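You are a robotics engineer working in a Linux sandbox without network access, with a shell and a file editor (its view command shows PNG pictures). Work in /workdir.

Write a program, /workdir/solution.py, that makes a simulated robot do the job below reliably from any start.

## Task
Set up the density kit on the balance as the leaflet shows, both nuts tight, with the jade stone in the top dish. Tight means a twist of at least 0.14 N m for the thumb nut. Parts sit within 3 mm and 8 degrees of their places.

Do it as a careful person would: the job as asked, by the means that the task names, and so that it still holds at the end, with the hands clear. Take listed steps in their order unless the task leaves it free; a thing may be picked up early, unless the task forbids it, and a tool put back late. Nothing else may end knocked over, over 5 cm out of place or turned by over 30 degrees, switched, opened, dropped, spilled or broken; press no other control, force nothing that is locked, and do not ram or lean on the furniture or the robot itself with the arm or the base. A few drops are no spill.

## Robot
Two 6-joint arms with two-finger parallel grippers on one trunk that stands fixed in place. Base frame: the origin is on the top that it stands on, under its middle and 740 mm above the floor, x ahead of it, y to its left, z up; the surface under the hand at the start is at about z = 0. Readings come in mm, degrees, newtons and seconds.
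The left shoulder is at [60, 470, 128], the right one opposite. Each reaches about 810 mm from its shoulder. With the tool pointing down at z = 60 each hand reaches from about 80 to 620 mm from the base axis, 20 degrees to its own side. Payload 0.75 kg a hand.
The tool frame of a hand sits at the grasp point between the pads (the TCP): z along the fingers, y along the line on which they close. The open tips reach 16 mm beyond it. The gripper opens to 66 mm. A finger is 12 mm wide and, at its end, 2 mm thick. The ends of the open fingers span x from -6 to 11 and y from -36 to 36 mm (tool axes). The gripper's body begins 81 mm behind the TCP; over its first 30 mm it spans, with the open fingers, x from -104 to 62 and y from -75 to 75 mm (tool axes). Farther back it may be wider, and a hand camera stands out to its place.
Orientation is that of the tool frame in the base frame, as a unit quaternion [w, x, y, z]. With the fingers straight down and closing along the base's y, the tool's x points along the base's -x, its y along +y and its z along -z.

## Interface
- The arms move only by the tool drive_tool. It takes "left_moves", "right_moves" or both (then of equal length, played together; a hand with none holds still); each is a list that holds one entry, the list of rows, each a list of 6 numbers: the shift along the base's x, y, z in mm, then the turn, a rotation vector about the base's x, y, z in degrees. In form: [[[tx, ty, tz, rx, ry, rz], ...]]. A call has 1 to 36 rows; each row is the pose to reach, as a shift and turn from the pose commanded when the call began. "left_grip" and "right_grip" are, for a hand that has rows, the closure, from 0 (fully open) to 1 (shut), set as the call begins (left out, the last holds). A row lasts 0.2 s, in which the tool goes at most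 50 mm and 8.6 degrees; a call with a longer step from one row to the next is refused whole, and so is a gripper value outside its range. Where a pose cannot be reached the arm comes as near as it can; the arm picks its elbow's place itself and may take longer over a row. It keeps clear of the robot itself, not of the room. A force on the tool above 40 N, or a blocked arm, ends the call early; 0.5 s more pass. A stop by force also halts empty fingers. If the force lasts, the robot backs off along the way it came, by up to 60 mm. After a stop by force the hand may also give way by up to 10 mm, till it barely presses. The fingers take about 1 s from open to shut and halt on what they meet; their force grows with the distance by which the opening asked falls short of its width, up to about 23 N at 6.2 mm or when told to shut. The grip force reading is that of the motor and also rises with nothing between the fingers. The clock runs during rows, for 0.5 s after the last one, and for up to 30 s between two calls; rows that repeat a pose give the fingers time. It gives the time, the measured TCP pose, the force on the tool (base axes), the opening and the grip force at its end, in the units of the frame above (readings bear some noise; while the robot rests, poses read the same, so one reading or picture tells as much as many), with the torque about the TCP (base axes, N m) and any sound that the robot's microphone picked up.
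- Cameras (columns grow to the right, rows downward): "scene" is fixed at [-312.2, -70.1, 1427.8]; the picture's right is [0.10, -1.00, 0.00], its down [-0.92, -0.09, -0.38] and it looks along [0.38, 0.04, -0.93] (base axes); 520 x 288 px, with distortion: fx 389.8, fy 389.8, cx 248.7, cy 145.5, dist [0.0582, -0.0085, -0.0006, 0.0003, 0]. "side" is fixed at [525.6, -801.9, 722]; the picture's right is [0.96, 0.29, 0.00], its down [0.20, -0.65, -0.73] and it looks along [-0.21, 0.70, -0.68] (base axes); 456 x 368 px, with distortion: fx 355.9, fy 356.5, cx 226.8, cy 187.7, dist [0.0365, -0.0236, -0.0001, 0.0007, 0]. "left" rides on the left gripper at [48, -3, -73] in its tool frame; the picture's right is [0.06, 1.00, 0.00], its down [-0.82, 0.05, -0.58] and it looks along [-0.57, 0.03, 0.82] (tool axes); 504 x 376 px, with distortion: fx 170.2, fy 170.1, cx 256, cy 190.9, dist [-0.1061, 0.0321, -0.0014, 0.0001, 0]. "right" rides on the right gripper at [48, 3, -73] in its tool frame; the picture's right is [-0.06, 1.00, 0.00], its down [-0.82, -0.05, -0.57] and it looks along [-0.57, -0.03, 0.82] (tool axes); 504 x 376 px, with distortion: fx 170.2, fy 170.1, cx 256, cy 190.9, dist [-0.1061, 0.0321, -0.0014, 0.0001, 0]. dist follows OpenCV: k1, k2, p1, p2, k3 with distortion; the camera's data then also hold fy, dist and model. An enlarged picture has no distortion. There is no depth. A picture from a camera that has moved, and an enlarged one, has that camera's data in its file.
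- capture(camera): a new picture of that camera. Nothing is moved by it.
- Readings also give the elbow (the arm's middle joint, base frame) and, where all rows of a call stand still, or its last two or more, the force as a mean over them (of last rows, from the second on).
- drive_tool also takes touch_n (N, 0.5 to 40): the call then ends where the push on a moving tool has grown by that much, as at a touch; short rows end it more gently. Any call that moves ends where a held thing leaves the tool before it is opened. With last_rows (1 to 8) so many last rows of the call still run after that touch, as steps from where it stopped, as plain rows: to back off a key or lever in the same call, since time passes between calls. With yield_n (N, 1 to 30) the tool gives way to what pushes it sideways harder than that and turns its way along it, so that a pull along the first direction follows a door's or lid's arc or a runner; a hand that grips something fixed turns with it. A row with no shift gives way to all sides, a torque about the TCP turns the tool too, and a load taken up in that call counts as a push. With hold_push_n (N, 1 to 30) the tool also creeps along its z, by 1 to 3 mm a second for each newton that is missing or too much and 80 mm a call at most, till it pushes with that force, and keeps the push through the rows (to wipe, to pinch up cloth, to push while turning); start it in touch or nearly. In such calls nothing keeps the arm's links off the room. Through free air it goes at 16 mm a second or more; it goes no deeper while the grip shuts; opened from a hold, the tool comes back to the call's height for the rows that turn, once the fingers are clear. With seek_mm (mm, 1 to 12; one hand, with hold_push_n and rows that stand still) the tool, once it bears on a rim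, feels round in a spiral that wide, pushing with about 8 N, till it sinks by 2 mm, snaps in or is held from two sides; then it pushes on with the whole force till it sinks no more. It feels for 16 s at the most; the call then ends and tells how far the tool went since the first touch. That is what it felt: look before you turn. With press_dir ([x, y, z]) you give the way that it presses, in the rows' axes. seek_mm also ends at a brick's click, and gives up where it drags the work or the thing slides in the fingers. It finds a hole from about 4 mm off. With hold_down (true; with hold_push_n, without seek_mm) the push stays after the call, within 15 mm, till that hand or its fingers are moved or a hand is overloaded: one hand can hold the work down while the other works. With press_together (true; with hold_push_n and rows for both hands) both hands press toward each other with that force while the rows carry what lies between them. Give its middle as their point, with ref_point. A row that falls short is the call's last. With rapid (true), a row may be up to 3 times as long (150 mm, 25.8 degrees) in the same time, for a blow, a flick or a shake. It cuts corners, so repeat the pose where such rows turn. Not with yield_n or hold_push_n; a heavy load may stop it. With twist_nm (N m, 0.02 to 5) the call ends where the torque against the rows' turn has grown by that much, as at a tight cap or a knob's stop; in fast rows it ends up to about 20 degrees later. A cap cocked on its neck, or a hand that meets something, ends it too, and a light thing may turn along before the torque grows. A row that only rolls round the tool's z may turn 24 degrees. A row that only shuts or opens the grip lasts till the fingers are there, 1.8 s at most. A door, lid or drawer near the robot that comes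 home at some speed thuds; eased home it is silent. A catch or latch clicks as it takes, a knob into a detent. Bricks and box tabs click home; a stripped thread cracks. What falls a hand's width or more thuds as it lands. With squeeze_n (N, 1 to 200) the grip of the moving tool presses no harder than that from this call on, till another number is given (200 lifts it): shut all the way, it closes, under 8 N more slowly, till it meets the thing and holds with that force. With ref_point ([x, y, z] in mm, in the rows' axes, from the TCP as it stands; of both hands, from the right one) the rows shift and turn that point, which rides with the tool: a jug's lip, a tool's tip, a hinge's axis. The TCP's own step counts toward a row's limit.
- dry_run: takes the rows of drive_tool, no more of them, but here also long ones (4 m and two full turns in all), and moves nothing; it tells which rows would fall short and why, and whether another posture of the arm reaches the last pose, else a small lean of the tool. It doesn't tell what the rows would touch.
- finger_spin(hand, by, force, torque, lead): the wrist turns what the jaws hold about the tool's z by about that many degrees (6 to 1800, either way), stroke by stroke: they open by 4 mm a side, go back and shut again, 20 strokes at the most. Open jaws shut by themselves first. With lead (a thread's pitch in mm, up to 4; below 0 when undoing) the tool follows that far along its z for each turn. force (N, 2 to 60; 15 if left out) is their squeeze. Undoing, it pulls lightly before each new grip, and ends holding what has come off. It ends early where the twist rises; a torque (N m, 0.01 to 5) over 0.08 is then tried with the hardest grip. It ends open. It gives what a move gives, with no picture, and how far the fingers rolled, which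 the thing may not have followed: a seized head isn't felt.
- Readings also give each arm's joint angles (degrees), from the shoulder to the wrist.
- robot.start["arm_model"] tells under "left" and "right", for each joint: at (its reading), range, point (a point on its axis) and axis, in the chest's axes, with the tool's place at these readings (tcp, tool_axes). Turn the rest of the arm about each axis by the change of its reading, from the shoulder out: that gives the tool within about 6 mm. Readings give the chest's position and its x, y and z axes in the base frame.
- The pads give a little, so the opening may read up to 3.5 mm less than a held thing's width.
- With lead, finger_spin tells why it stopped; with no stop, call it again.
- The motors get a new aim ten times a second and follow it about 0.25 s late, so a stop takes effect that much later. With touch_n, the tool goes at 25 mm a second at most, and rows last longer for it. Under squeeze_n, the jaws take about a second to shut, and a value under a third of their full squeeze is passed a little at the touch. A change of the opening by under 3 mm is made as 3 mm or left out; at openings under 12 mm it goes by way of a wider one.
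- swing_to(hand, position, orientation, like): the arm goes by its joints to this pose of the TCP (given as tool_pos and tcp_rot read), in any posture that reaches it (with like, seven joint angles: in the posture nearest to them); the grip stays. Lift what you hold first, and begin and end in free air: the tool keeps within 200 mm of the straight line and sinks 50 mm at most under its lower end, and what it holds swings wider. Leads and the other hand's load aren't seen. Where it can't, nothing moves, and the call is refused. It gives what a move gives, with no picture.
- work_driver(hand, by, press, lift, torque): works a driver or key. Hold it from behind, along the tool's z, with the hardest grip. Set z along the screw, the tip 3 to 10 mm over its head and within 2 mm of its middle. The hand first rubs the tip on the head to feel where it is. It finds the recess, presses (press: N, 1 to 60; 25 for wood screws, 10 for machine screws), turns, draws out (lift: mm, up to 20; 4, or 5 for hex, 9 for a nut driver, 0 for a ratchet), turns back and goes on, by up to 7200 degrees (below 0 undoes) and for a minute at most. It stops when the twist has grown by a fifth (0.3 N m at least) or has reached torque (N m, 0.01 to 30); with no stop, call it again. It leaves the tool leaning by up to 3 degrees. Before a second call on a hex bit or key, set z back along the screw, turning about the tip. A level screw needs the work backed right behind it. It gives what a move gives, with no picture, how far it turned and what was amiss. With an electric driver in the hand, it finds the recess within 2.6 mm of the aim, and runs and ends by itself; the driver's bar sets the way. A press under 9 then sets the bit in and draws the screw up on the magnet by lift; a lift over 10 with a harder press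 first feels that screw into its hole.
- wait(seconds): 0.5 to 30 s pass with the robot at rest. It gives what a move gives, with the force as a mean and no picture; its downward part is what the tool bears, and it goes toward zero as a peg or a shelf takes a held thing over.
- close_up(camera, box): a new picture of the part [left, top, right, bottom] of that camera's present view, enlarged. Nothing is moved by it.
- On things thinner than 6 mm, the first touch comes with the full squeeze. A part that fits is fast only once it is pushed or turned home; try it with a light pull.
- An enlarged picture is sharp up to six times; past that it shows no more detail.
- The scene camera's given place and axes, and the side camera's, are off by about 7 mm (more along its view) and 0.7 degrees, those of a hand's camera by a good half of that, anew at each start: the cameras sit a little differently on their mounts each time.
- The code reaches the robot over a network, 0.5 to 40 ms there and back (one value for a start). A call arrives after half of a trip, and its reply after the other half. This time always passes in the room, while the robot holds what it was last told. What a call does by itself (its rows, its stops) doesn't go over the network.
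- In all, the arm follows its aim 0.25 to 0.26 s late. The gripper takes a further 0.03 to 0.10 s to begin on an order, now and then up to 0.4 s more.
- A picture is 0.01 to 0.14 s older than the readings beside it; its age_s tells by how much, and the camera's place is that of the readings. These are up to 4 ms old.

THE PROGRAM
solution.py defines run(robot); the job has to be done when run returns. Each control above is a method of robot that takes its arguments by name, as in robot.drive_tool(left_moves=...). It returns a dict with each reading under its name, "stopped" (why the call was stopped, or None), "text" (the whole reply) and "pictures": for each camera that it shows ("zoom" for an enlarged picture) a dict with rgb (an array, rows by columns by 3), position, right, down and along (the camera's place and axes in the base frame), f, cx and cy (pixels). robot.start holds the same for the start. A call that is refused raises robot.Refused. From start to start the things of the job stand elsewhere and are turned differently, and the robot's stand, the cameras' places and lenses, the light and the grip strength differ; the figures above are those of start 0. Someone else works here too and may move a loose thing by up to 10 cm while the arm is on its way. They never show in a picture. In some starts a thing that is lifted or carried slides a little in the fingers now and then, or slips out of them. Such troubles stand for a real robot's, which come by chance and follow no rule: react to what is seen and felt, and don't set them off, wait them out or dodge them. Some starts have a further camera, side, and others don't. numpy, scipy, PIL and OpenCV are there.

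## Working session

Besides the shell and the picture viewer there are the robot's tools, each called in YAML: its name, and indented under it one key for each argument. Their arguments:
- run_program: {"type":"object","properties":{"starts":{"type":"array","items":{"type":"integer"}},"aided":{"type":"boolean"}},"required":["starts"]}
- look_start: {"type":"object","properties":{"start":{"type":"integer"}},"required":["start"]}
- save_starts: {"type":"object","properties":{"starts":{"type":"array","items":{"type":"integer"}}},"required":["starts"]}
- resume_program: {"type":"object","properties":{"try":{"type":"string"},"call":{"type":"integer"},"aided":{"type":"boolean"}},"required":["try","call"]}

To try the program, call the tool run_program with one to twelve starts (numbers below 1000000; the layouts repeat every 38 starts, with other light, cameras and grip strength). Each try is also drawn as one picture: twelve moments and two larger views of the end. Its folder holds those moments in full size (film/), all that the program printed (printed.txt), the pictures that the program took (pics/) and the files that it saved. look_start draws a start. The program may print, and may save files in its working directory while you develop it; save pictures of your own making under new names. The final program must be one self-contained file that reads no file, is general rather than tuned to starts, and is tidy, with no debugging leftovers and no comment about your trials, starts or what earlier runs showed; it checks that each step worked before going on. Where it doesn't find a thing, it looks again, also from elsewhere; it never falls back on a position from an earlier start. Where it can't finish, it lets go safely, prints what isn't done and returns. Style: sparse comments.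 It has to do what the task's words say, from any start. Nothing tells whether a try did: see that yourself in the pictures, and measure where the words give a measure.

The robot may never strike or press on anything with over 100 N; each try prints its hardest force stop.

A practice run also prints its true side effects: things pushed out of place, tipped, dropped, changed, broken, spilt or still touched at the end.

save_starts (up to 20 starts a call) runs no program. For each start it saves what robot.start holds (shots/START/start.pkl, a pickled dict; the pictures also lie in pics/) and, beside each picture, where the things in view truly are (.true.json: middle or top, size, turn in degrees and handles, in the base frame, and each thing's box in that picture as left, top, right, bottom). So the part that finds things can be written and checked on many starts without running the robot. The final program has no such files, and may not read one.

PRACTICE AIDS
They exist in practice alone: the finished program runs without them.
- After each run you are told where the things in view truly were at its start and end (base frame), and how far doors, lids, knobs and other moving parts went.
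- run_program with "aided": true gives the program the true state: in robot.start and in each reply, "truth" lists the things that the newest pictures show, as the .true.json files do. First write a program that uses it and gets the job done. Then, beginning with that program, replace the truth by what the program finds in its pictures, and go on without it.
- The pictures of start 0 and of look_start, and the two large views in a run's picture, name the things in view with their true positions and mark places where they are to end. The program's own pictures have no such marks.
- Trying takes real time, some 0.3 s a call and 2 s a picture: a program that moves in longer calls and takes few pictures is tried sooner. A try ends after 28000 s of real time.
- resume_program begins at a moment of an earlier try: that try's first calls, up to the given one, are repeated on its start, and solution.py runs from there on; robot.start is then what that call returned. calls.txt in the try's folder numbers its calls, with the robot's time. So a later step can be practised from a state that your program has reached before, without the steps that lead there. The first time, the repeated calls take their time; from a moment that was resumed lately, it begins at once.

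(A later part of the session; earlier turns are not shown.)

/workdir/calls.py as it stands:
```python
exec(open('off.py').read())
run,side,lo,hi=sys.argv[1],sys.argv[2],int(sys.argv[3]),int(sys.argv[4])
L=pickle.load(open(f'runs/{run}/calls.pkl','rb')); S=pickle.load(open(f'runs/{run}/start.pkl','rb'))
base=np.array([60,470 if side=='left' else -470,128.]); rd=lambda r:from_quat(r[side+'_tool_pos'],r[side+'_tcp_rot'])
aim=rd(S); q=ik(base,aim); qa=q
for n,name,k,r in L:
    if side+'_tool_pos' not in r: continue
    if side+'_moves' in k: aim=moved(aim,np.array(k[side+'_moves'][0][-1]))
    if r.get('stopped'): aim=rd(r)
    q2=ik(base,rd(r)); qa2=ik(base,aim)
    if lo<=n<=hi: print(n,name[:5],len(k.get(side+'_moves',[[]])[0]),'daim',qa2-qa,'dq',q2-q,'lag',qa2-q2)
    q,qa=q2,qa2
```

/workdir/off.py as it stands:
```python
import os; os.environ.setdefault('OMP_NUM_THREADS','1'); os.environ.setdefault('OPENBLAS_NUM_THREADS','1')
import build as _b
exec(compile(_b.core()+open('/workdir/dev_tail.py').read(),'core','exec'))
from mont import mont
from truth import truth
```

```bash
cd /workdir && grep -n "STEP\|insert\|CHECK" runs/009_start14/log.txt; python3 calls.py 009_start14 left 180 243 | cut -c1-190; cat tmp/plan.txt | cut -c1-330
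```

```text
23:  29    78 CHECKPOINT 0 call 29
24:  29    78 === STEP 0 collar
34:  43   109 insert right collar q [60. 23. 92. -1. 55.  4.]
63:  73   188 CHECKPOINT 1 call 73
64:  73   188 === STEP 1 frame
74:  89   229 insert left frame q [-69.  31.  58.  19.  83. -67.]
96: 104   270 CHECKPOINT 2 call 104
97: 104   270 === STEP 2 weight
107: 116   304 insert left weight q [-52.  18. 103. -41.  37.  68.]
133: 131   343 CHECKPOINT 3 call 131
134: 131   343 === STEP 3 weight
144: 147   383 insert right weight q [ 42.   3. 125.  51.  34. -84.]
168: 162   454 CHECKPOINT 4 call 162
169: 162   454 === STEP 4 bridge
179: 175   489 insert left bridge q [-76.  40.  60.  20.  75. -77.]
234: 243   706 CHECKPOINT 5 call 243
235: 243   706 === STEP 5 beaker
258: 273   817 insert right beaker q [ 60.  25.  73.  -0.  81. -71.]
284: 288   869 CHECKPOINT 6 call 288
181 drive 4 daim [-0.34 -1.44  0.41  0.73 -0.15 -0.58] dq [ 0.02  0.07 -0.08  0.18  0.29 -0.43] lag [ 0.12 -1.4  -0.4  -0.02 -0.03  0.35]
182 drive 4 daim [-0.01  1.49 -0.38 -0.15  0.17  0.56] dq [-0.01  0.07  0.22  0.15 -0.31  0.55] lag [ 0.11  0.02 -0.99 -0.32  0.44  0.36]
183 drive 5 daim [-0.03  0.65  0.3   0.17 -0.4  -0.31] dq [-0.12  0.35  0.15  0.21 -0.31 -0.43] lag [ 0.2   0.32 -0.84 -0.35  0.36  0.48]
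185 drive 4 daim [ 0.42 -3.23 -0.97 -0.83  0.92  0.89] dq [ 0.01 -0.05 -0.7  -0.4   0.98  0.43] lag [ 0.61 -2.86 -1.12 -0.77  0.3   0.94]
187 drive 4 daim [-0.53  1.52  0.43  1.1  -0.25 -0.43] dq [-0.12  0.07 -0.24  0.59  0.14  0.17] lag [ 0.2  -1.4  -0.45 -0.27 -0.09  0.34]
188 drive 5 daim [-0.13  2.13 -0.18  0.01  0.07 -0.26] dq [-0.13  0.48  0.09  0.36 -0.3  -0.37] lag [ 0.19  0.25 -0.72 -0.62  0.28  0.45]
190 drive 4 daim [ 0.27 -3.93  1.24 -0.02 -0.84 -0.16] dq [ 0.13 -0.82  0.88 -0.35 -0.57 -0.15] lag [ 0.33 -2.87 -0.35 -0.29  0.01  0.45]
192 drive 4 daim [-0.27  1.51 -0.28  0.47 -0.01 -0.37] dq [-0.16 -0.06  0.19  0.5  -0.23 -0.46] lag [ 0.22 -1.3  -0.82 -0.32  0.23  0.54]
193 drive 4 daim [-0.17 -0.07  0.23  0.35 -0.27 -0.55] dq [-0.12 -0.16  0.42  0.2  -0.65 -0.46] lag [ 0.17 -1.21 -1.01 -0.17  0.6   0.45]
194 drive 4 daim [-0.13 -1.75  1.22  0.4  -0.67 -0.22] dq [-0.2  -0.12  0.64  0.75 -0.1  -0.26] lag [ 0.24 -2.84 -0.43 -0.51  0.02  0.5 ]
195 drive 4 daim [-0.21 -0.12 -0.29  0.38 -0.12 -0.06] dq [-0.07 -0.36  0.01 -0.01 -0.36  0.05] lag [ 0.11 -2.6  -0.73 -0.12  0.26  0.38]
196 drive 4 daim [-0.07  1.22  0.77  0.31 -0.37 -0.5 ] dq [-0.05 -0.12  1.01  0.38 -0.63 -0.34] lag [ 0.09 -1.25 -0.97 -0.19  0.52  0.22]
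197 drive 4 daim [-0.05 -1.57 -0.16  0.22 -0.64 -0.35] dq [-0.07  0.11 -0.6   0.49 -0.01 -0.32] lag [ 0.1  -2.93 -0.53 -0.46 -0.1   0.2 ]
198 drive 4 daim [-0.07 -0.12  0.54  0.06 -0.02  0.01] dq [-0.18 -0.2   0.46  0.13 -0.42 -0.24] lag [ 0.21 -2.85 -0.45 -0.54  0.3   0.44]
199 drive 5 daim [-0.18  3.44 -1.96  0.16  1.68  0.39] dq [ 0.    0.65 -1.25 -0.04  1.56  0.47] lag [ 0.03 -0.06 -1.16 -0.34  0.43  0.36]
200 drive 5 daim [ 0.    0.77  0.36 -0.02 -0.31 -0.18] dq [-0.05  0.32 -0.15  0.14 -0.15 -0.15] lag [ 0.08  0.39 -0.65 -0.5   0.26  0.33]
202 drive 5 daim [ 0.88 -3.54 -0.83 -1.6   0.94  1.38] dq [ 0.56 -0.58 -0.31 -1.48  0.78  1.25] lag [ 0.39 -2.58 -1.18 -0.62  0.42  0.45]
204 drive 4 daim [-0.36  2.88  0.37  0.78 -0.29 -0.63] dq [-0.17  0.53 -0.11  0.47 -0.02 -0.48] lag [ 0.2  -0.22 -0.7  -0.31  0.14  0.3 ]
205 drive 4 daim [-0.17 -1.27  0.5   0.4  -0.07 -0.05] dq [-0.12  0.05  0.21  0.21 -0.04  0.  ] lag [ 0.15 -1.55 -0.41 -0.12  0.11  0.25]
206 drive 4 daim [-0.12  0.06 -0.32  0.38 -0.07 -0.51] dq [-0.12 -0.05  0.    0.73  0.01 -0.39] lag [ 0.15 -1.43 -0.74 -0.47  0.03  0.13]
207 drive 4 daim [-0.12 -0.05  0.51  0.04 -0.02  0.05] dq [-0.07  0.06 -0.14 -0.01  0.07  0.08] lag [ 0.1  -1.54 -0.1  -0.41 -0.06  0.11]
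208 drive 4 daim [-0.07  0.07  0.17  0.33  0.05 -0.21] dq [-0.09 -0.07  0.53  0.22 -0.12 -0.51] lag [ 0.12 -1.4  -0.45 -0.31  0.12  0.4 ]
209 drive 4 daim [-0.1  -0.07 -0.25  0.26 -0.14  0.31] dq [-0.11 -0.02 -0.04  0.14  0.12  0.25] lag [ 0.14 -1.45 -0.66 -0.19 -0.14  0.46]
210 drive 4 daim [-0.11 -0.02 -0.48  0.3   0.11 -0.42] dq [-0.14 -0.03 -0.1   0.2  -0.05 -0.29] lag [ 0.17 -1.43 -1.03 -0.09  0.02  0.32]
211 drive 4 daim [-0.14  1.48  0.34  0.43 -0.05 -0.34] dq [-0.09  0.24  0.01  0.64 -0.27 -0.36] lag [ 0.12 -0.19 -0.7  -0.3   0.23  0.34]
212 drive 5 daim [-0.09  0.7   0.03 -0.05 -0.28  0.01] dq [-0.04  0.    0.17  0.23 -0.47  0.11] lag [ 0.07  0.51 -0.85 -0.59  0.42  0.23]
214 drive 4 daim [ 0.7  -3.99  0.88 -0.96 -0.09  0.58] dq [ 0.42 -0.75  0.44 -1.06  0.18  0.55] lag [ 0.34 -2.73 -0.4  -0.49  0.15  0.26]
216 drive 4 daim [-0.32  2.77 -0.27  0.63 -0.19 -0.27] dq [-0.14  0.09  0.07  0.53 -0.11 -0.56] lag [ 0.16 -0.05 -0.75 -0.39  0.08  0.55]
217 drive 4 daim [-0.14  0.1   0.08  0.29 -0.11 -0.3 ] dq [-0.22 -0.05  0.35  0.5  -0.51 -0.29] lag [ 0.25  0.1  -1.01 -0.61  0.47  0.54]
218 drive 4 daim [-0.22 -1.44  1.    0.51 -0.51 -0.52] dq [-0.23  0.07  0.48  0.48 -0.18 -0.64] lag [ 0.26 -1.41 -0.49 -0.58  0.14  0.66]
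219 drive 4 daim [-0.23  0.05 -0.29  0.57 -0.19 -0.59] dq [-0.16 -0.05 -0.04  0.09 -0.25  0.02] lag [ 0.18 -1.31 -0.74 -0.09  0.2   0.05]
220 drive 4 daim [-0.16 -1.55  0.84  0.62 -0.25 -0.44] dq [-0.23 -0.35  0.78  0.82 -0.26 -0.6 ] lag [ 0.25 -2.52 -0.68 -0.29  0.21  0.21]
221 drive 4 daim [ 0.22  1.24 -0.25 -0.12 -0.25 -0.11] dq [ 0.06  0.01 -0.18 -0.04 -0.03 -0.25] lag [ 0.41 -1.29 -0.76 -0.38 -0.02  0.35]
222 drive 4 daim [ 0.61 -1.47 -0.11 -1.38 -0.02  1.05] dq [ 0.47  0.01 -0.31 -0.83  0.16  0.67] lag [ 0.55 -2.78 -0.56 -0.93 -0.2   0.72]
223 drive 4 daim [-0.32  1.38  0.26  0.33  0.16 -0.24] dq [ 0.04 -0.09  0.07 -0.26 -0.11  0.21] lag [ 0.18 -1.31 -0.37 -0.34  0.07  0.27]
224 drive 5 daim [ 0.03  2.02 -0.34 -0.23 -0.12  0.16] dq [ 0.07  0.44  0.1   0.09 -0.34  0.08] lag [ 0.14  0.27 -0.81 -0.65  0.29  0.36]
226 drive 4 daim [ 0.39 -3.17 -1.07 -0.26  1.02  0.56] dq [ 0.05  0.18 -1.38 -0.36  1.45  0.63] lag [ 0.48 -3.08 -0.49 -0.56 -0.13  0.29]
228 drive 4 daim [-0.27  1.68  0.32  0.36  0.09 -0.19] dq [-0.05 -0.06  0.18  0.24 -0.2  -0.3 ] lag [ 0.26 -1.34 -0.34 -0.45  0.15  0.39]
229 drive 4 daim [-0.06 -0.06  0.25 -0.12 -0.2  -0.19] dq [-0.06 -0.02  0.28 -0.06 -0.09 -0.12] lag [ 0.26 -1.39 -0.38 -0.51  0.04  0.32]
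230 drive 4 daim [-0.06 -0.02 -0.32  0.42 -0.09 -0.28] dq [-0.03  0.01 -0.21  0.3  -0.05 -0.19] lag [ 0.22 -1.41 -0.49 -0.39  0.    0.23]
231 drive 4 daim [-0.03 -1.42  0.51 -0.15 -0.05  0.13] dq [ 0.02 -0.08  0.07 -0.23  0.06 -0.03] lag [ 0.17 -2.75 -0.04 -0.31 -0.11  0.38]
232 drive 4 daim [ 0.01  1.33  0.17  0.2   0.06 -0.03] dq [-0.07  0.02  0.09  0.27  0.07  0.09] lag [ 0.25 -1.43  0.03 -0.38 -0.12  0.26]
233 drive 4 daim [-0.07  1.47 -0.4   0.16  0.07 -0.25] dq [ 0.01  0.32  0.17 -0.   -0.06 -0.23] lag [ 0.18 -0.28 -0.53 -0.22  0.02  0.24]
234 drive 4 daim [ 0.01 -2.83  0.09  0.06 -0.06  0.09] dq [-0.04 -0.13 -0.11  0.2   0.03  0.2 ] lag [ 0.23 -2.99 -0.33 -0.37 -0.08  0.13]
235 drive 4 daim [-0.05  1.41 -0.16 -0.12  0.03 -0.18] dq [ 0.01 -0.12  0.29 -0.13 -0.22 -0.17] lag [ 0.18 -1.46 -0.78 -0.37  0.17  0.13]
236 drive 4 daim [ 0.    1.78  0.26 -0.13 -0.23  0.14] dq [-0.05  0.4  -0.07  0.09  0.03 -0.02] lag [ 0.23 -0.08 -0.46 -0.58 -0.09  0.29]
237 drive 4 daim [ 0.42 -2.83  1.52 -0.21 -1.77 -0.6 ] dq [ 0.12 -0.36  1.13 -0.1  -1.48 -0.49] lag [ 0.53 -2.56 -0.08 -0.68 -0.38  0.19]
238 drive 3 daim [-0.    2.64  0.   -0.01  0.    0.09] dq [-0.02 -0.11  0.26  0.13 -0.25 -0.15] lag [ 0.55  0.19 -0.34 -0.82 -0.13  0.43]
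240 drive 2 daim [-0.37 -1.74 -0.19  0.33  0.09 -0.15] dq [-0.    0.02 -0.05 -0.01  0.03  0.01] lag [ 0.18 -1.56 -0.48 -0.48 -0.08  0.26]
241 drive 1 daim [0. 0. 0. 0. 0. 0.] dq [-0.02  0.1  -0.2   0.01  0.24 -0.07] lag [ 0.21 -1.66 -0.28 -0.49 -0.31  0.32]
242 drive 7 daim [-0.03 -2.43 -4.2  -0.74  4.86  2.19] dq [-0.05 -1.73 -3.23 -0.57  4.05  1.92] lag [ 0.23 -2.36 -1.24 -0.66  0.5   0.59]
2 40s  coll>r10(0.0) fram>l20(0.4) weig>r50(0.9)[7s] weig>r40(0.5)[13s] brid>l20(0.6)[6s] beak>r0(0.0) post!!!no grip brings the post to its place ther!!!no grip brings the thermometer to its place bar>r30(0.1) nut>r20(0.0) nut>r10(0.0) hang>l50(0.2) dish>r-20(0.2) jade>l30(0.1)
3 49s  coll>r10(0.0) fram>l30(0.0) weig>r40(0.5)[10s] weig>r-35(0.3)[11s] brid>l20(0.0)[7s] beak>PUT>r0(0.0) post>HOl>r20(0.0) ther!!!no grip brings the thermometer to its place bar>PUT>r20(0.1) nut>r10(0.0) nut>r20(0.0) hang>r50(0.4) dish>r20(0.0) jade>r30(0.0)
4 40s  coll>r0(0.0) fram>l20(0.0) weig>l40(0.4) weig>l50(0.6) brid>l10(0.0)[7s] beak>PUT>r0(0.1)[6s] post>PUT>HOl>r20(0.1) ther!!!no grip brings the thermometer to its place bar>PUT>r20(0.1) nut>r10(0.0) nut>r20(0.0) hang>l50(0.2) dish>r20(0.0) jade>l30(0.1)
5 55s  coll>r-10(0.0) fram>l20(0.0) weig>r50(0.6) weig>r40(0.5)[8s] brid>l10(0.0)[10s] beak>PUT>r0(0.0)[9s] post>PUT>HOl>r20(0.1)[10s] ther>r20(0.0) bar>PUT>r30(0.1) nut>r10(0.1) nut>r0(0.0) hang>r30(0.1) dish>r30(0.0)[7s] jade>r10(0.0)
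6 35s  coll>r20(0.0) fram>l10(0.1) weig>l40(0.5)[9s] weig>r40(0.5) brid>l10(0.1)[7s] beak>l0(0.4)[7s] post!!!no grip brings the post to its place ther>r20(0.0) bar>l20(0.0) nut!!!no grip brings the nut to its place nut>r-10(0.1) hang>r30(0.0) dish>r20(0.0) jade>l20(0.0)
7 29s  coll>r10(0.0) fram>l30(0.2) weig>PUT>l40(0.4)[10s] weig>r-35(0.4) brid>l20(0.2)[6s] beak>PUT>r-0(0.0) post>HOr>l30(0.2) ther!!!no grip brings the thermometer to its place bar>l40(0.4) nut>r20(0.0) nut>r10(0.0) hang>l50(0.1) dish>r20(0.0) jade>l40(0.1)
8 34s  coll>r10(0.0) fram>l40(0.1) weig>r40(0.5) weig>r50(0.7)[8s] brid>l30(0.0) beak>PUT>r0(0.0) post>PUT>HOr>l30(0.1) ther!!!no grip brings the thermometer to its place bar>PUT>r20(0.0) nut>r10(0.0) nut>r20(0.0) hang>r50(0.3) dish>r20(0.0) jade>l40(0.8)
9 31s  coll>l20(0.0) fram>l10(0.0) weig>l40(0.5)[7s] weig>r40(0.3) brid>l10(0.0) beak>l0(0.2) post>HOr>l10(0.0) ther>r40(0.0) bar>l10(0.0) nut>l10(0.0) nut>r30(0.0) hang>r50(0.1) dish>r40(0.0) jade>l20(0.0)
10 38s  coll>l20(0.0) fram>l20(0.0) weig>r40(0.6)[6s] weig>r40(0.6)[7s] brid>l10(0.0)[8s] beak>PUT>r0(0.0) post>PUT>HOr>l20(0.0) ther>r20(0.0) bar>PUT>r20(0.1) nut>r-10(0.0) nut>r20(0.0) hang>r20(0.0) dish>r20(0.0) jade>l30(0.0)
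11 25s  coll>r10(0.0) fram>l10(0.0) weig>r40(0.4)[7s] weig!!!no grip brings the weight to its place brid>l10(0.0) beak>l0(0.2) post>HOr>l20(0.0) ther>r40(0.2) bar>l20(0.4) nut>r20(0.0) nut>r30(0.1) hang>r40(0.1) dish>l40(0.0) jade>l20(0.0)
12 31s  coll>l40(0.3) fram>l20(0.1) weig>l40(0.4)[8s] weig>r40(0.5) brid>l10(0.1) beak>PUT>r0(0.3)[10s] post>HOr>l30(0.2) ther!!!no grip brings the thermometer to its place bar>l20(0.1) nut>l20(0.0) nut>r10(0.0) hang>l50(0.2) dish>r20(0.0) jade>l30(0.0)
13 27s  coll>l20(0.0) fram>l30(0.2) weig>PUT>l40(0.4)[6s] weig>r40(0.5) brid>r10(0.0)[6s] beak>PUT>r0(0.0) post>HOr>l40(0.4) ther!!!no grip brings the thermometer to its place bar>l30(0.2) nut>r20(0.0) nut>r10(0.0) hang>l50(0.1) dish>r20(0.0) jade>r40(0.3)
14 32s  coll>r10(0.0) fram>l20(0.1) weig>l40(0.4) weig>r40(0.6) brid>l20(0.1) beak>PUT>r0(0.0) post>HOr>l30(0.3) ther>r20(0.0) bar>l20(0.2) nut>r20(0.0) nut>r-20(0.1) hang>r30(0.0) dish>r20(0.0) jade>l30(0.0)
15 26s  coll>r10(0.0) fram>l30(0.6) weig>l40(0.3)[10s] weig>r40(0.4) brid>r10(0.0)[7s] beak!!!no grip brings the beaker to its place post>HOr>l40(0.5) ther!!!no grip brings the thermometer to its place bar>l40(0.3) nut>r30(0.1) nut>r10(0.1) hang>r50(0.3) dish>r30(0.0) jade>r40(0.0)
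16 34s  coll>r10(0.0) fram>l40(0.1) weig>r-35(0.2) weig>r-35(0.1)[6s] brid>r10(0.0)[7s] beak>PUT>r-0(0.0) post>HOr>l30(0.1) ther>r20(0.0) bar>PUT>r20(0.1) nut>r-0(0.0) nut>r-20(0.0) hang>r20(0.0) dish>r30(0.0) jade>r20(0.1)
17 36s  coll>r20(0.0) fram>l10(0.0) weig>l40(0.5) weig>r40(0.5)[7s] brid>l10(0.0) beak>PUT>l0(0.0) post>HOl>r30(0.2) ther>r20(0.0) bar>l10(0.0) nut>r30(0.0) nut>r10(0.0) hang>r30(0.0) dish>l20(0.0) jade>l10(0.0)
18 31s  coll>r10(0.0) fram>l30(0.6) weig>r50(0.6) weig>r40(0.6)[8s] brid!!!the left arm finds no clear way beak>PUT>r0(0.0) post>HOl>r10(0.0) ther!!!no grip brings the thermometer to its place bar>l30(0.1) nut>r-10(0.1) nut>r0(0.0) hang>l50(0.1) dish>r-20(0.1) jade>r40(0.1)
19 33s  coll>r10(0.0) fram>l30(0.7) weig>r50(1.1)[7s] weig>r40(0.6)[7s] brid>r10(0.0)[8s] beak>PUT>r0(0.0) post>PUT>HOl!!!the right arm finds no clear way ther!!!no grip brings the thermometer to its place bar>l40(0.1) nut>r10(0.1) nut>r0(0.0) hang>l50(0.1) dish>r10(0.0) jade>l40(0.1)
```

```bash
cd /workdir && sed -n 179,234p runs/009_start14/log.txt | cut -c1-170; python3 calls.py 009_start14 right 160 243 | cut -c1-170 | head -20; python3 calls.py 009_start14 left 1 288 | grep "daim \[0. 0. 0. 0\|daim \[ *-\?0\. " | cut -c1-170
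```

```text
 175   489 insert left bridge q [-76.  40.  60.  20.  75. -77.]
 177   518     fit balance 0.64 n295 odd 0.8 [ 0.25  1.21  0.17  0.05 -0.01 -0.04]
 177   518     fit frame 0.57 n30 odd 1.8 [-0.04 -0.   -0.67  0.02 -0.14 -0.15]
 177   518     fit bridge 0.59 n295 odd 1.5 [ 0.09 -0.07 -0.29 -0.49 -0.05 -0.06]
 177   518 see_seat> (True, True) [ 3.11 -3.79 27.7   0.27 -0.67  0.12] sd [0.21 0.39 0.43] F [2.4, -11.9, -1.7]
 178   519     fit balance 0.62 n267 odd 4.0 [-0.13  0.65  0.11 -0.2   0.05  0.08]
 178   519     fit frame 0.62 n60 odd 4.4 [ 0.03  0.51 -0.25 -0.01 -0.23 -0.2 ]
 178   519     fit bridge 0.64 n537 odd 0.4 [-0.09 -0.14  0.23  0.09  0.04  0.04]
 178   519 see_seat> (True, True) [ 3.06 -4.44 28.    0.37 -0.73  0.15] sd [0.15 0.28 0.3 ] F [2.4, -11.9, -1.7]
 180   524     fit balance 0.54 n246 odd 1.2 [-0.13  0.4   0.58 -0.06 -0.07  0.08]
 180   524     fit bridge 0.62 n555 odd 0.2 [-0.05 -0.11  0.15  0.04  0.04  0.03]
 180   524 see_seat> (True, True) [ 1.48 -0.61  8.92  0.53 -0.58  0.3 ] sd [0.24 0.3  0.4 ] F [-0.7, -1.3, 1.7]
 182   529 settle> True [ 0.42 -0.12 -0.09 -0.24 -0.76  0.14]
 184   534     fit balance 0.41 n232 odd 0.4 [ 0.15  0.12 -0.09 -0.04 -0.12 -0.03]
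 184   534     fit bridge 0.61 n515 odd 0.2 [-0.08 -0.06 -0.13 -0.11 -0.02  0.07]
 184   534 see_seat> (True, False) [ 0.74  0.14  3.5   0.79 -0.1   0.31] sd [0.44 0.39 0.61] F [-1.8, 5.0, 2.0]
 186   539     fit balance 0.52 n195 odd 0.2 [ 0.12  0.16  0.16 -0.01 -0.06  0.06]
 186   539     fit bridge 0.58 n580 odd 1.0 [ 0.04 -0.37 -0.09 -0.34  0.02 -0.05]
 186   539 see_seat> (True, True) [ 0.19 -1.42  6.48  0.09  0.16  0.28] sd [0.45 0.32 0.53] F [0.5, -0.1, -6.0]
 187   542 settle> True [-0.06 -0.28  0.78  0.31 -0.69 -0.03]
 189   547     fit balance 0.49 n191 odd 0.3 [-0.35  0.11 -0.2  -0.05 -0.02 -0.  ]
 189   547     fit bridge 0.62 n540 odd 4.8 [-0.05 -0.55 -0.54 -0.92  0.04 -0.02]
 189   547 see_seat> (True, True) [ 1.38 -0.4   3.48  0.11  0.56 -0.  ] sd [0.32 0.32 0.5 ] F [0.3, -0.1, 4.7]
 191   554     fit balance 0.53 n194 odd 0.3 [ 0.2   0.17 -0.1  -0.02 -0.05 -0.03]
 191   554     fit bridge 0.59 n565 odd 1.0 [ 0.02 -0.35 -0.11 -0.37  0.01 -0.05]
 191   554 see_seat> (True, True) [ 0.52 -1.19  5.96 -0.45 -0.03  0.11] sd [0.41 0.32 0.52] F [2.9, -13.4, -2.0]
 199   577 settle> False [-0.05 -1.59  1.19 -0.25 -1.82  0.  ]
 201   582     fit balance 0.52 n212 odd 0.5 [-0.36  0.56 -0.06 -0.    0.04  0.01]
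 201   582     fit bridge 0.63 n513 odd 1.1 [ 0.01 -0.31 -0.18 -0.43 -0.01 -0.01]
 201   582 see_seat> (True, True) [ 3.29 -0.27  6.42  1.52 -0.19 -0.02] sd [0.33 0.36 0.54] F [0.1, -0.1, 4.3]
 203   588     fit balance 0.59 n241 odd 0.9 [-0.32  0.46 -0.76  0.03  0.05 -0.  ]
 203   588     fit bridge 0.65 n545 odd 0.9 [ 0.05 -0.35 -0.16 -0.35 -0.01 -0.04]
 203   588 see_seat> (True, True) [ 1.26 -1.05 10.91 -0.11 -0.32 -0.09] sd [0.19 0.32 0.41] F [0.1, -0.2, -6.0]
 211   612 settle> False [-0.33 -1.58 -0.22  0.35 -2.16 -0.02]
 213   618     fit balance 0.51 n242 odd 1.3 [-0.42  0.52 -0.9   0.    0.18  0.1 ]
 213   618     fit bridge 0.63 n526 odd 13.9 [ 0.02 -0.98 -0.91 -1.55 -0.   -0.05]
 213   618 see_seat> (True, True) [ 3.2  -0.38  6.41  0.98  0.26 -0.44] sd [0.29 0.34 0.47] F [-0.1, -0.7, 4.2]
 215   623     fit balance 0.54 n243 odd 0.3 [-0.02  0.3  -0.32 -0.01  0.04 -0.01]
 215   624     fit bridge 0.66 n535 odd 1.8 [ 0.02 -0.5  -0.14 -0.48  0.03 -0.04]
 215   624 see_seat> (True, True) [ 0.32 -1.32  8.87 -0.41  0.07 -0.27] sd [0.31 0.33 0.45] F [2.4, -12.2, -1.8]
 223   649 settle> False [-0.66 -1.26  0.82 -0.51 -0.79 -0.12]
 225   654     fit balance 0.49 n214 odd 1.1 [ 0.23  0.74  0.4   0.01 -0.06 -0.07]
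 225   654     fit bridge 0.66 n493 odd 3.1 [ 0.01 -0.56 -0.33 -0.7  -0.04 -0.02]
 225   654 see_seat> (True, True) [ 1.13 -0.65  2.73  0.1  -0.16 -0.27] sd [0.4  0.37 0.54] F [-2.1, 5.9, 2.9]
 227   659     fit balance 0.55 n236 odd 1.5 [-0.52  0.07 -0.94  0.07  0.22  0.15]
 227   659     fit bridge 0.67 n521 odd 0.5 [ 0.02 -0.29  0.07 -0.15 -0.01 -0.02]
 227   659 see_seat> (True, True) [ 1.49 -0.62  8.33 -0.25  0.03 -0.18] sd [0.21 0.33 0.4 ] F [0.1, -0.5, -5.4]
 235   682 settle> False [-0.71 -0.09 -1.6   0.14 -0.23 -0.01]
 237   691 lower> to -4.0 [ 1.12 -0.77 -0.17  0.15 -0.29 -0.09] sd [0.65 0.51 0.85] F [0.6, -9.4, 0.6]
 238   695 lower> to -4.0 [ 1.1  -0.65 -0.2   0.27 -0.4  -0.1 ] sd [0.67 0.53 0.87] F [-3.0, 3.6, 6.1]
 239   696     fit balance 0.46 n198 odd 0.1 [ 0.07  0.1   0.2  -0.   -0.04  0.04]
 239   696     fit bridge 0.66 n482 odd 1.0 [ 0.02 -0.36 -0.07 -0.36 -0.   -0.03]
 239   696 see_seat> (True, True) [ 1.04 -0.94 -0.59 -0.06 -0.36 -0.14] sd [0.4  0.38 0.61] F [-3.0, 3.6, 6.1]
 243   706     fit balance 0.59 n275 odd 2.3 [ 0.84 -0.35  0.59 -0.31 -0.18 -0.17]
 243   706     fit bridge 0.58 n584 odd 5.4 [ 0.28 -0.32 -1.72  0.1   0.08 -0.13]
 243   706 CHECKPOINT 5 call 243
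160 drive 1 daim [0. 0. 0. 0. 0. 0.] dq [ 0.07 -0.05  0.02  0.02 -0.36  0.28] lag [ 0.27 -0.37 -0.29 -1.33 -0.23  1.26]
161 drive 9 daim [-0.09 -4.55 -2.97 -6.18  4.05  7.44] dq [-0.1  -3.66 -2.34 -6.17  3.9   7.34] lag [ 0.27 -1.26 -0.92 -1.34 -0.08  1.36]
163 drive 18 daim [-35.52 -19.14 -24.53 -46.35  59.73  85.03] dq [-34.88 -19.55 -25.21 -47.74  59.72  86.29] lag [-0.37 -0.85 -0.24  0.06 -0.07  0.1 ]
164 drive 0 daim [0. 0. 0. 0. 0. 0.] dq [-0.06 -0.01 -0.06 -0.02 -0.04  0.05] lag [-0.31 -0.84 -0.18  0.08 -0.03  0.04]
165 drive 0 daim [0. 0. 0. 0. 0. 0.] dq [-0.04  0.01 -0.33 -0.01  0.21 -0.05] lag [-0.27 -0.85  0.14  0.09 -0.23  0.09]
167 drive 0 daim [0. 0. 0. 0. 0. 0.] dq [-0.1  -0.07 -0.03  0.11 -0.04 -0.08] lag [-0.17 -0.78  0.17 -0.01 -0.19  0.17]
169 drive 0 daim [0. 0. 0. 0. 0. 0.] dq [ 0.02 -0.09  0.06 -0.02 -0.09  0.02] lag [-0.19 -0.69  0.11  0.01 -0.1   0.16]
170 drive 0 daim [0. 0. 0. 0. 0. 0.] dq [-0.02  0.02 -0.09 -0.01  0.08  0.09] lag [-0.17 -0.7   0.2   0.01 -0.18  0.06]
172 drive 0 daim [0. 0. 0. 0. 0. 0.] dq [ 0.01 -0.06 -0.02 -0.02 -0.03  0.01] lag [-0.19 -0.65  0.22  0.03 -0.15  0.05]
173 drive 0 daim [0. 0. 0. 0. 0. 0.] dq [ 0.    0.01 -0.05 -0.    0.04 -0.  ] lag [-0.19 -0.65  0.27  0.03 -0.18  0.06]
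174 drive 0 daim [0. 0. 0. 0. 0. 0.] dq [ 0.   -0.11  0.03 -0.02 -0.03 -0.  ] lag [-0.19 -0.54  0.24  0.05 -0.16  0.06]
176 drive 0 daim [0. 0. 0. 0. 0. 0.] dq [-0.02 -0.08 -0.16 -0.02  0.12 -0.03] lag [-0.17 -0.46  0.4   0.07 -0.28  0.09]
179 drive 0 daim [0. 0. 0. 0. 0. 0.] dq [ 0.   -0.01 -0.03 -0.    0.04  0.  ] lag [-0.17 -0.45  0.43  0.07 -0.32  0.09]
181 drive 0 daim [0. 0. 0. 0. 0. 0.] dq [ 0.01 -0.01 -0.01 -0.01  0.02  0.12] lag [-0.18 -0.44  0.44  0.08 -0.35 -0.03]
182 drive 0 daim [0. 0. 0. 0. 0. 0.] dq [ 0.    0.   -0.02 -0.    0.02 -0.  ] lag [-0.18 -0.44  0.46  0.08 -0.37 -0.03]
183 drive 0 daim [0. 0. 0. 0. 0. 0.] dq [-0.02 -0.02 -0.01  0.    0.02 -0.02] lag [-0.16 -0.42  0.47  0.07 -0.39 -0.01]
185 drive 0 daim [0. 0. 0. 0. 0. 0.] dq [ 0.02 -0.07  0.07 -0.02 -0.11  0.01] lag [-0.18 -0.35  0.4   0.09 -0.28 -0.02]
187 drive 0 daim [0. 0. 0. 0. 0. 0.] dq [-0.03  0.01  0.01  0.   -0.02 -0.03] lag [-0.15 -0.36  0.39  0.09 -0.26  0.  ]
188 drive 0 daim [0. 0. 0. 0. 0. 0.] dq [ 0.    0.   -0.02 -0.    0.02 -0.  ] lag [-0.15 -0.37  0.41  0.09 -0.27  0.  ]
190 drive 0 daim [0. 0. 0. 0. 0. 0.] dq [ 0.    0.   -0.02 -0.    0.02 -0.  ] lag [-0.15 -0.37  0.43  0.09 -0.29  0.  ]
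2 drive 0 daim [0. 0. 0. 0. 0. 0.] dq [ 0.3  -0.15 -0.09 -0.22 -0.13  0.27] lag [ 0.02 -0.63 -0.63  0.2   0.31  0.05]
5 drive 1 daim [0. 0. 0. 0. 0. 0.] dq [-0.01 -0.   -0.08  0.01  0.08 -0.12] lag [ 0.03 -0.63 -0.55  0.19  0.23  0.17]
7 drive 1 daim [0. 0. 0. 0. 0. 0.] dq [ 0.36 -0.01 -0.03 -0.27  0.01  0.32] lag [-0.33 -0.62 -0.52  0.46  0.22 -0.15]
9 drive 1 daim [0. 0. 0. 0. 0. 0.] dq [-0.3   0.04 -0.11  0.25  0.1  -0.15] lag [-0.03 -0.66 -0.4   0.2   0.12 -0.  ]
17 drive 0 daim [0. 0. 0. 0. 0. 0.] dq [ 0.    0.    0.04 -0.   -0.03  0.02] lag [-0.06 -0.86  0.88  0.34 -0.96  0.06]
19 drive 0 daim [0. 0. 0. 0. 0. 0.] dq [ 0.    0.11 -0.16  0.04  0.14 -0.06] lag [-0.06 -0.97  1.03  0.3  -1.11  0.12]
21 drive 0 daim [0. 0. 0. 0. 0. 0.] dq [ 0.01 -0.05  0.12 -0.   -0.06  0.05] lag [-0.08 -0.92  0.91  0.3  -1.05  0.06]
23 drive 0 daim [0. 0. 0. 0. 0. 0.] dq [ 0.03 -0.07  0.11  0.1   0.09 -0.07] lag [ 0.21 -0.78  0.21  0.2   0.18 -0.27]
25 drive 0 daim [0. 0. 0. 0. 0. 0.] dq [ 0.03 -0.12  0.14 -0.   -0.02  0.03] lag [ 0.18 -0.66  0.07  0.2   0.19 -0.29]
27 drive 0 daim [0. 0. 0. 0. 0. 0.] dq [ 0.01 -0.09  0.08 -0.    0.02  0.01] lag [ 0.17 -0.57 -0.01  0.2   0.18 -0.3 ]
28 drive 0 daim [0. 0. 0. 0. 0. 0.] dq [-0.01 -0.03 -0.04  0.    0.06 -0.  ] lag [ 0.18 -0.54  0.03  0.2   0.11 -0.3 ]
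30 drive 0 daim [0. 0. 0. 0. 0. 0.] dq [ 0.02 -0.02 -0.01 -0.    0.02  0.02] lag [ 0.16 -0.53  0.03  0.21  0.09 -0.32]
31 drive 0 daim [0. 0. 0. 0. 0. 0.] dq [-0.01 -0.03  0.01  0.    0.03 -0.01] lag [ 0.16 -0.49  0.03  0.2   0.07 -0.31]
33 drive 0 daim [0. 0. 0. 0. 0. 0.] dq [-0.   -0.01 -0.01  0.    0.02 -0.  ] lag [ 0.17 -0.48  0.03  0.2   0.04 -0.31]
35 drive 0 daim [0. 0. 0. 0. 0. 0.] dq [ 0.02 -0.02 -0.01 -0.    0.02  0.02] lag [ 0.15 -0.46  0.04  0.21  0.02 -0.33]
37 drive 0 daim [0. 0. 0. 0. 0. 0.] dq [-0.03 -0.02  0.06  0.   -0.03 -0.03] lag [ 0.17 -0.44 -0.02  0.2   0.06 -0.3 ]
38 drive 0 daim [0. 0. 0. 0. 0. 0.] dq [ 0.    0.   -0.02  0.    0.02  0.  ] lag [ 0.17 -0.44  0.    0.2   0.04 -0.3 ]
39 drive 0 daim [0. 0. 0. 0. 0. 0.] dq [-0.   -0.02  0.01  0.    0.   -0.  ] lag [ 0.18 -0.42 -0.01  0.2   0.03 -0.3 ]
40 drive 0 daim [0. 0. 0. 0. 0. 0.] dq [ 0.    0.   -0.02  0.    0.02  0.  ] lag [ 0.18 -0.43  0.01  0.2   0.01 -0.3 ]
41 drive 0 daim [0. 0. 0. 0. 0. 0.] dq [-0.   -0.02  0.01  0.    0.   -0.  ] lag [ 0.18 -0.41 -0.    0.2   0.01 -0.3 ]
42 drive 0 daim [0. 0. 0. 0. 0. 0.] dq [ 0.01 -0.09  0.06  0.01 -0.09  0.01] lag [ 0.17 -0.32 -0.07  0.19  0.1  -0.31]
44 drive 0 daim [0. 0. 0. 0. 0. 0.] dq [-0.   -0.01 -0.03  0.    0.04 -0.  ] lag [ 0.18 -0.31 -0.04  0.19  0.06 -0.31]
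47 drive 0 daim [0. 0. 0. 0. 0. 0.] dq [0. 0. 0. 0. 0. 0.] lag [ 0.18 -0.31 -0.04  0.19  0.06 -0.31]
49 drive 0 daim [0. 0. 0. 0. 0. 0.] dq [ 0.04 -0.03 -0.06 -0.    0.08  0.04] lag [ 0.13 -0.28  0.02  0.19 -0.02 -0.35]
50 drive 0 daim [0. 0. 0. 0. 0. 0.] dq [0. 0. 0. 0. 0. 0.] lag [ 0.13 -0.28  0.02  0.19 -0.02 -0.35]
51 drive 0 daim [0. 0. 0. 0. 0. 0.] dq [ 0.    0.   -0.02  0.    0.02  0.  ] lag [ 0.13 -0.29  0.04  0.19 -0.04 -0.35]
52 drive 0 daim [0. 0. 0. 0. 0. 0.] dq [-0.   -0.02  0.01  0.    0.   -0.  ] lag [ 0.14 -0.27  0.03  0.19 -0.05 -0.35]
53 drive 0 daim [0. 0. 0. 0. 0. 0.] dq [-0.01  0.   -0.02  0.01  0.02 -0.12] lag [ 0.14 -0.27  0.05  0.19 -0.07 -0.23]
54 drive 0 daim [0. 0. 0. 0. 0. 0.] dq [ 0.01 -0.08  0.07  0.01 -0.11  0.01] lag [ 0.13 -0.2  -0.02  0.17  0.04 -0.24]
55 drive 0 daim [0. 0. 0. 0. 0. 0.] dq [0. 0. 0. 0. 0. 0.] lag [ 0.13 -0.2  -0.02  0.17  0.04 -0.24]
57 drive 0 daim [0. 0. 0. 0. 0. 0.] dq [-0.   -0.01 -0.01  0.    0.02 -0.  ] lag [ 0.14 -0.18 -0.01  0.17  0.02 -0.24]
58 drive 0 daim [0. 0. 0. 0. 0. 0.] dq [0. 0. 0. 0. 0. 0.] lag [ 0.14 -0.18 -0.01  0.17  0.02 -0.24]
60 drive 0 daim [0. 0. 0. 0. 0. 0.] dq [ 0.    0.   -0.02  0.    0.02  0.  ] lag [ 0.14 -0.19  0.01  0.17  0.   -0.24]
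62 drive 0 daim [0. 0. 0. 0. 0. 0.] dq [0. 0. 0. 0. 0. 0.] lag [ 0.14 -0.19  0.01  0.17  0.   -0.24]
63 drive 0 daim [0. 0. 0. 0. 0. 0.] dq [-0.   -0.02  0.01  0.    0.   -0.  ] lag [ 0.14 -0.17 -0.    0.17 -0.   -0.23]
64 drive 0 daim [0. 0. 0. 0. 0. 0.] dq [ 0.    0.   -0.02  0.    0.02  0.  ] lag [ 0.14 -0.17  0.02  0.17 -0.02 -0.24]
65 drive 0 daim [0. 0. 0. 0. 0. 0.] dq [0. 0. 0. 0. 0. 0.] lag [ 0.14 -0.17  0.02  0.17 -0.02 -0.24]
66 drive 0 daim [0. 0. 0. 0. 0. 0.] dq [0. 0. 0. 0. 0. 0.] lag [ 0.14 -0.17  0.02  0.17 -0.02 -0.24]
67 drive 0 daim [0. 0. 0. 0. 0. 0.] dq [0. 0. 0. 0. 0. 0.] lag [ 0.14 -0.17  0.02  0.17 -0.02 -0.24]
68 drive 0 daim [0. 0. 0. 0. 0. 0.] dq [-0.05  0.    0.02  0.01 -0.02 -0.05] lag [ 0.19 -0.17 -0.    0.17 -0.   -0.19]
70 drive 0 daim [0. 0. 0. 0. 0. 0.] dq [0. 0. 0. 0. 0. 0.] lag [ 0.19 -0.17 -0.    0.17 -0.   -0.19]
71 drive 0 daim [0. 0. 0. 0. 0. 0.] dq [0. 0. 0. 0. 0. 0.] lag [ 0.19 -0.17 -0.    0.17 -0.   -0.19]
72 drive 0 daim [0. 0. 0. 0. 0. 0.] dq [0. 0. 0. 0. 0. 0.] lag [ 0.19 -0.17 -0.    0.17 -0.   -0.19]
74 drive 0 daim [0. 0. 0. 0. 0. 0.] dq [-0.01 -0.07  0.05  0.02 -0.09 -0.01] lag [ 0.2  -0.1  -0.05  0.15  0.09 -0.18]
75 drive 1 daim [0. 0. 0. 0. 0. 0.] dq [-0.    0.04 -0.02 -0.12  0.09 -0.13] lag [ 0.2  -0.14 -0.03  0.27  0.   -0.05]
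87 drive 1 daim [0. 0. 0. 0. 0. 0.] dq [ 0.06 -0.03  0.06 -0.08 -0.54  0.18] lag [ 0.04 -0.3  -0.73 -0.12  0.45  0.  ]
99 drive 4 daim [-0.   -0.02  1.18  0.05 -1.1  -0.37] dq [ 0.08 -0.62  1.24 -0.03 -1.05 -0.33] lag [ 0.34 -2.16 -0.13 -0.46 -0.19 -0.1 ]
102 drive 1 daim [0. 0. 0. 0. 0. 0.] dq [-0.   -0.03  0.04  0.11 -0.05 -0.02] lag [ 0.18 -0.94 -1.18 -0.51  0.46  0.34]
105 drive 1 daim [0. 0. 0. 0. 0. 0.] dq [ 0.01 -0.08  0.13 -0.05 -0.16 -0.03] lag [ 0.18 -0.04 -0.81 -0.53  0.48  0.38]
113 drive 4 daim [ 0.    0.57  0.12 -0.14 -0.6   0.51] dq [-0.14  0.38  0.14  0.01 -0.94  0.44] lag [-0.28  0.06  0.29 -0.07 -0.94  0.18]
114 drive 1 daim [0. 0. 0. 0. 0. 0.] dq [-0.01  0.3   0.02 -0.1   0.08  0.1 ] lag [-0.26 -0.23  0.28  0.02 -1.02  0.07]
125 drive 4 daim [ 0.    0.57  0.43 -0.88 -0.77  1.09] dq [-0.09  0.29  0.6  -0.67 -1.1   1.01] lag [-0.46  0.32 -0.18  1.07 -0.59 -1.42]
126 drive 3 daim [ 0.   -0.   -0.77  0.25  0.52 -0.23] dq [ 0.02  0.07 -0.14  0.23  0.22 -0.4 ] lag [-0.48  0.24 -0.8   1.08 -0.29 -1.25]
129 drive 1 daim [0. 0. 0. 0. 0. 0.] dq [-0.03 -0.01  0.    0.16 -0.01  0.02] lag [-0.21 -1.08 -0.31  0.83 -0.43 -1.1 ]
133 drive 0 daim [0. 0. 0. 0. 0. 0.] dq [ 0.04 -0.02 -0.03 -0.01  0.04  0.04] lag [ 0.25 -1.01 -0.15  0.19  0.51  0.01]
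134 drive 0 daim [0. 0. 0. 0. 0. 0.] dq [ 0.03 -0.19  0.17  0.02 -0.09 -0.08] lag [ 0.22 -0.83 -0.32  0.17  0.6   0.09]
135 drive 0 daim [0. 0. 0. 0. 0. 0.] dq [ 0.02  0.   -0.02 -0.    0.02  0.02] lag [ 0.2  -0.83 -0.3   0.18  0.58  0.07]
137 drive 0 daim [0. 0. 0. 0. 0. 0.] dq [ 0.   -0.11  0.06  0.02 -0.07  0.01] lag [ 0.19 -0.72 -0.35  0.16  0.64  0.06]
139 drive 0 daim [0. 0. 0. 0. 0. 0.] dq [-0.   -0.01 -0.03  0.    0.04 -0.  ] lag [ 0.2  -0.71 -0.32  0.16  0.6   0.06]
141 drive 0 daim [0. 0. 0. 0. 0. 0.] dq [-0.03 -0.05  0.02  0.    0.03 -0.03] lag [ 0.23 -0.66 -0.34  0.16  0.57  0.09]
142 drive 0 daim [0. 0. 0. 0. 0. 0.] dq [-0.   -0.01 -0.01  0.    0.02 -0.  ] lag [ 0.23 -0.65 -0.34  0.16  0.55  0.1 ]
143 drive 0 daim [0. 0. 0. 0. 0. 0.] dq [ 0.01 -0.01 -0.03  0.01  0.04 -0.1 ] lag [ 0.22 -0.64 -0.31  0.15  0.51  0.2 ]
144 drive 0 daim [0. 0. 0. 0. 0. 0.] dq [-0.01 -0.07  0.05  0.02 -0.09 -0.01] lag [ 0.23 -0.57 -0.35  0.13  0.6   0.21]
145 drive 0 daim [0. 0. 0. 0. 0. 0.] dq [ 0.02 -0.02  0.02 -0.    0.    0.02] lag [ 0.21 -0.55 -0.37  0.13  0.6   0.19]
146 drive 0 daim [0. 0. 0. 0. 0. 0.] dq [-0.   0.  -0.1  0.   0.1  0. ] lag [ 0.21 -0.55 -0.27  0.13  0.5   0.19]
148 drive 0 daim [0. 0. 0. 0. 0. 0.] dq [ 0.04 -0.13  0.    0.01  0.01  0.05] lag [ 0.17 -0.42 -0.27  0.12  0.48  0.14]
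151 drive 0 daim [0. 0. 0. 0. 0. 0.] dq [ 0.02  0.   -0.02 -0.    0.02  0.02] lag [ 0.15 -0.42 -0.25  0.13  0.47  0.11]
153 drive 0 daim [0. 0. 0. 0. 0. 0.] dq [-0.   -0.01 -0.01  0.    0.02 -0.  ] lag [ 0.15 -0.4  -0.25  0.13  0.44  0.12]
154 drive 0 daim [0. 0. 0. 0. 0. 0.] dq [-0.   -0.01 -0.01  0.    0.02 -0.  ] lag [ 0.15 -0.39 -0.24  0.13  0.42  0.12]
155 drive 0 daim [0. 0. 0. 0. 0. 0.] dq [-0.02 -0.08  0.08  0.02 -0.12 -0.02] lag [ 0.17 -0.31 -0.31  0.11  0.54  0.13]
156 drive 0 daim [0. 0. 0. 0. 0. 0.] dq [ 0.    0.   -0.02  0.    0.02  0.  ] lag [ 0.17 -0.31 -0.29  0.11  0.52  0.13]
157 drive 0 daim [0. 0. 0. 0. 0. 0.] dq [-0.   -0.01 -0.01  0.    0.02 -0.  ] lag [ 0.17 -0.3  -0.28  0.1   0.5   0.13]
159 drive 0 daim [0. 0. 0. 0. 0. 0.] dq [ 0.02 -0.    0.   -0.   -0.    0.02] lag [ 0.15 -0.3  -0.28  0.11  0.5   0.11]
160 drive 0 daim [0. 0. 0. 0. 0. 0.] dq [-0.02  0.04 -0.03  0.   -0.01 -0.02] lag [ 0.16 -0.34 -0.25  0.11  0.51  0.13]
161 drive 0 daim [0. 0. 0. 0. 0. 0.] dq [-0.   -0.02  0.01  0.    0.   -0.  ] lag [ 0.17 -0.32 -0.27  0.11  0.5   0.13]
163 drive 0 daim [0. 0. 0. 0. 0. 0.] dq [-0.11 -0.07  0.03  0.14 -0.05 -0.09] lag [ 0.28 -0.24 -0.3  -0.04  0.55  0.22]
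164 drive 1 daim [0. 0. 0. 0. 0. 0.] dq [ 0.12  0.04 -0.05 -0.25  0.09 -0.03] lag [ 0.16 -0.29 -0.25  0.21  0.47  0.25]
173 drive 1 daim [0. 0. 0. 0. 0. 0.] dq [-0.04 -0.04  0.    0.15 -0.25  0.08] lag [-0.37 -0.01 -0.45  0.74 -0.5  -0.76]
200 drive 5 daim [ 0.    0.77  0.36 -0.02 -0.31 -0.18] dq [-0.05  0.32 -0.15  0.14 -0.15 -0.15] lag [ 0.08  0.39 -0.65 -0.5   0.26  0.33]
236 drive 4 daim [ 0.    1.78  0.26 -0.13 -0.23  0.14] dq [-0.05  0.4  -0.07  0.09  0.03 -0.02] lag [ 0.23 -0.08 -0.46 -0.58 -0.09  0.29]
238 drive 3 daim [-0.    2.64  0.   -0.01  0.    0.09] dq [-0.02 -0.11  0.26  0.13 -0.25 -0.15] lag [ 0.55  0.19 -0.34 -0.82 -0.13  0.43]
241 drive 1 daim [0. 0. 0. 0. 0. 0.] dq [-0.02  0.1  -0.2   0.01  0.24 -0.07] lag [ 0.21 -1.66 -0.28 -0.49 -0.31  0.32]
244 drive 1 daim [0. 0. 0. 0. 0. 0.] dq [-0.04  0.05 -0.62  0.04  0.43  0.07] lag [ 0.27 -2.41 -0.62 -0.7   0.06  0.53]
252 drive 1 daim [0. 0. 0. 0. 0. 0.] dq [-0.02 -0.05  0.12  0.02 -0.2  -0.17] lag [-0.5   0.84  0.09  1.31 -0.78 -1.57]
260 drive 1 daim [0. 0. 0. 0. 0. 0.] dq [-0.06 -0.    0.03 -0.02 -0.46 -0.09] lag [-0.21 -1.24 -0.66  0.75  0.66 -0.36]
263 drive 0 daim [0. 0. 0. 0. 0. 0.] dq [-0.01 -0.04  0.08  0.   -0.03 -0.01] lag [ 0.23 -0.65  0.14  0.04 -0.17  0.06]
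264 drive 0 daim [0. 0. 0. 0. 0. 0.] dq [ 0.06 -0.07  0.1  -0.01 -0.03  0.06] lag [ 0.17 -0.58  0.04  0.05 -0.14 -0.  ]
266 drive 0 daim [0. 0. 0. 0. 0. 0.] dq [-0.01 -0.04  0.05  0.   -0.01 -0.01] lag [ 0.18 -0.54 -0.01  0.05 -0.13  0.01]
268 drive 0 daim [0. 0. 0. 0. 0. 0.] dq [-0.   -0.02  0.01  0.    0.   -0.  ] lag [ 0.18 -0.52 -0.03  0.05 -0.13  0.01]
270 drive 0 daim [0. 0. 0. 0. 0. 0.] dq [ 0.02 -0.02  0.02 -0.    0.    0.02] lag [ 0.16 -0.5  -0.04  0.05 -0.13 -0.01]
271 drive 0 daim [0. 0. 0. 0. 0. 0.] dq [ 0.02  0.   -0.02 -0.    0.02  0.02] lag [ 0.14 -0.5  -0.02  0.05 -0.15 -0.04]
272 drive 0 daim [0. 0. 0. 0. 0. 0.] dq [ 0.02 -0.02  0.02 -0.    0.    0.02] lag [ 0.12 -0.48 -0.04  0.05 -0.15 -0.06]
274 drive 0 daim [0. 0. 0. 0. 0. 0.] dq [ 0.01 -0.07  0.03  0.01 -0.07  0.01] lag [ 0.1  -0.41 -0.07  0.04 -0.08 -0.07]
277 drive 0 daim [0. 0. 0. 0. 0. 0.] dq [ 0.01 -0.07  0.05  0.01 -0.09  0.01] lag [ 0.09 -0.34 -0.12  0.03  0.01 -0.08]
279 drive 0 daim [0. 0. 0. 0. 0. 0.] dq [ 0.12 -0.   -0.04 -0.13  0.02  0.1 ] lag [-0.02 -0.33 -0.08  0.15 -0.01 -0.18]
280 drive 0 daim [0. 0. 0. 0. 0. 0.] dq [0. 0. 0. 0. 0. 0.] lag [-0.02 -0.33 -0.08  0.15 -0.01 -0.18]
281 drive 0 daim [0. 0. 0. 0. 0. 0.] dq [-0.01 -0.07  0.05  0.02 -0.09 -0.01] lag [-0.01 -0.26 -0.13  0.14  0.08 -0.17]
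282 drive 0 daim [0. 0. 0. 0. 0. 0.] dq [ 0.02 -0.    0.   -0.   -0.    0.02] lag [-0.03 -0.26 -0.13  0.14  0.08 -0.19]
283 drive 0 daim [0. 0. 0. 0. 0. 0.] dq [ 0.    0.   -0.02  0.    0.02  0.  ] lag [-0.03 -0.26 -0.11  0.14  0.06 -0.19]
285 drive 0 daim [0. 0. 0. 0. 0. 0.] dq [ 0.    0.   -0.02  0.    0.02  0.  ] lag [-0.03 -0.27 -0.08  0.14  0.04 -0.19]
286 drive 0 daim [0. 0. 0. 0. 0. 0.] dq [-0.   -0.02  0.01  0.    0.   -0.  ] lag [-0.03 -0.25 -0.1   0.14  0.04 -0.19]
287 drive 0 daim [0. 0. 0. 0. 0. 0.] dq [ 0.    0.   -0.02  0.    0.02  0.  ] lag [-0.03 -0.25 -0.08  0.14  0.02 -0.19]
```

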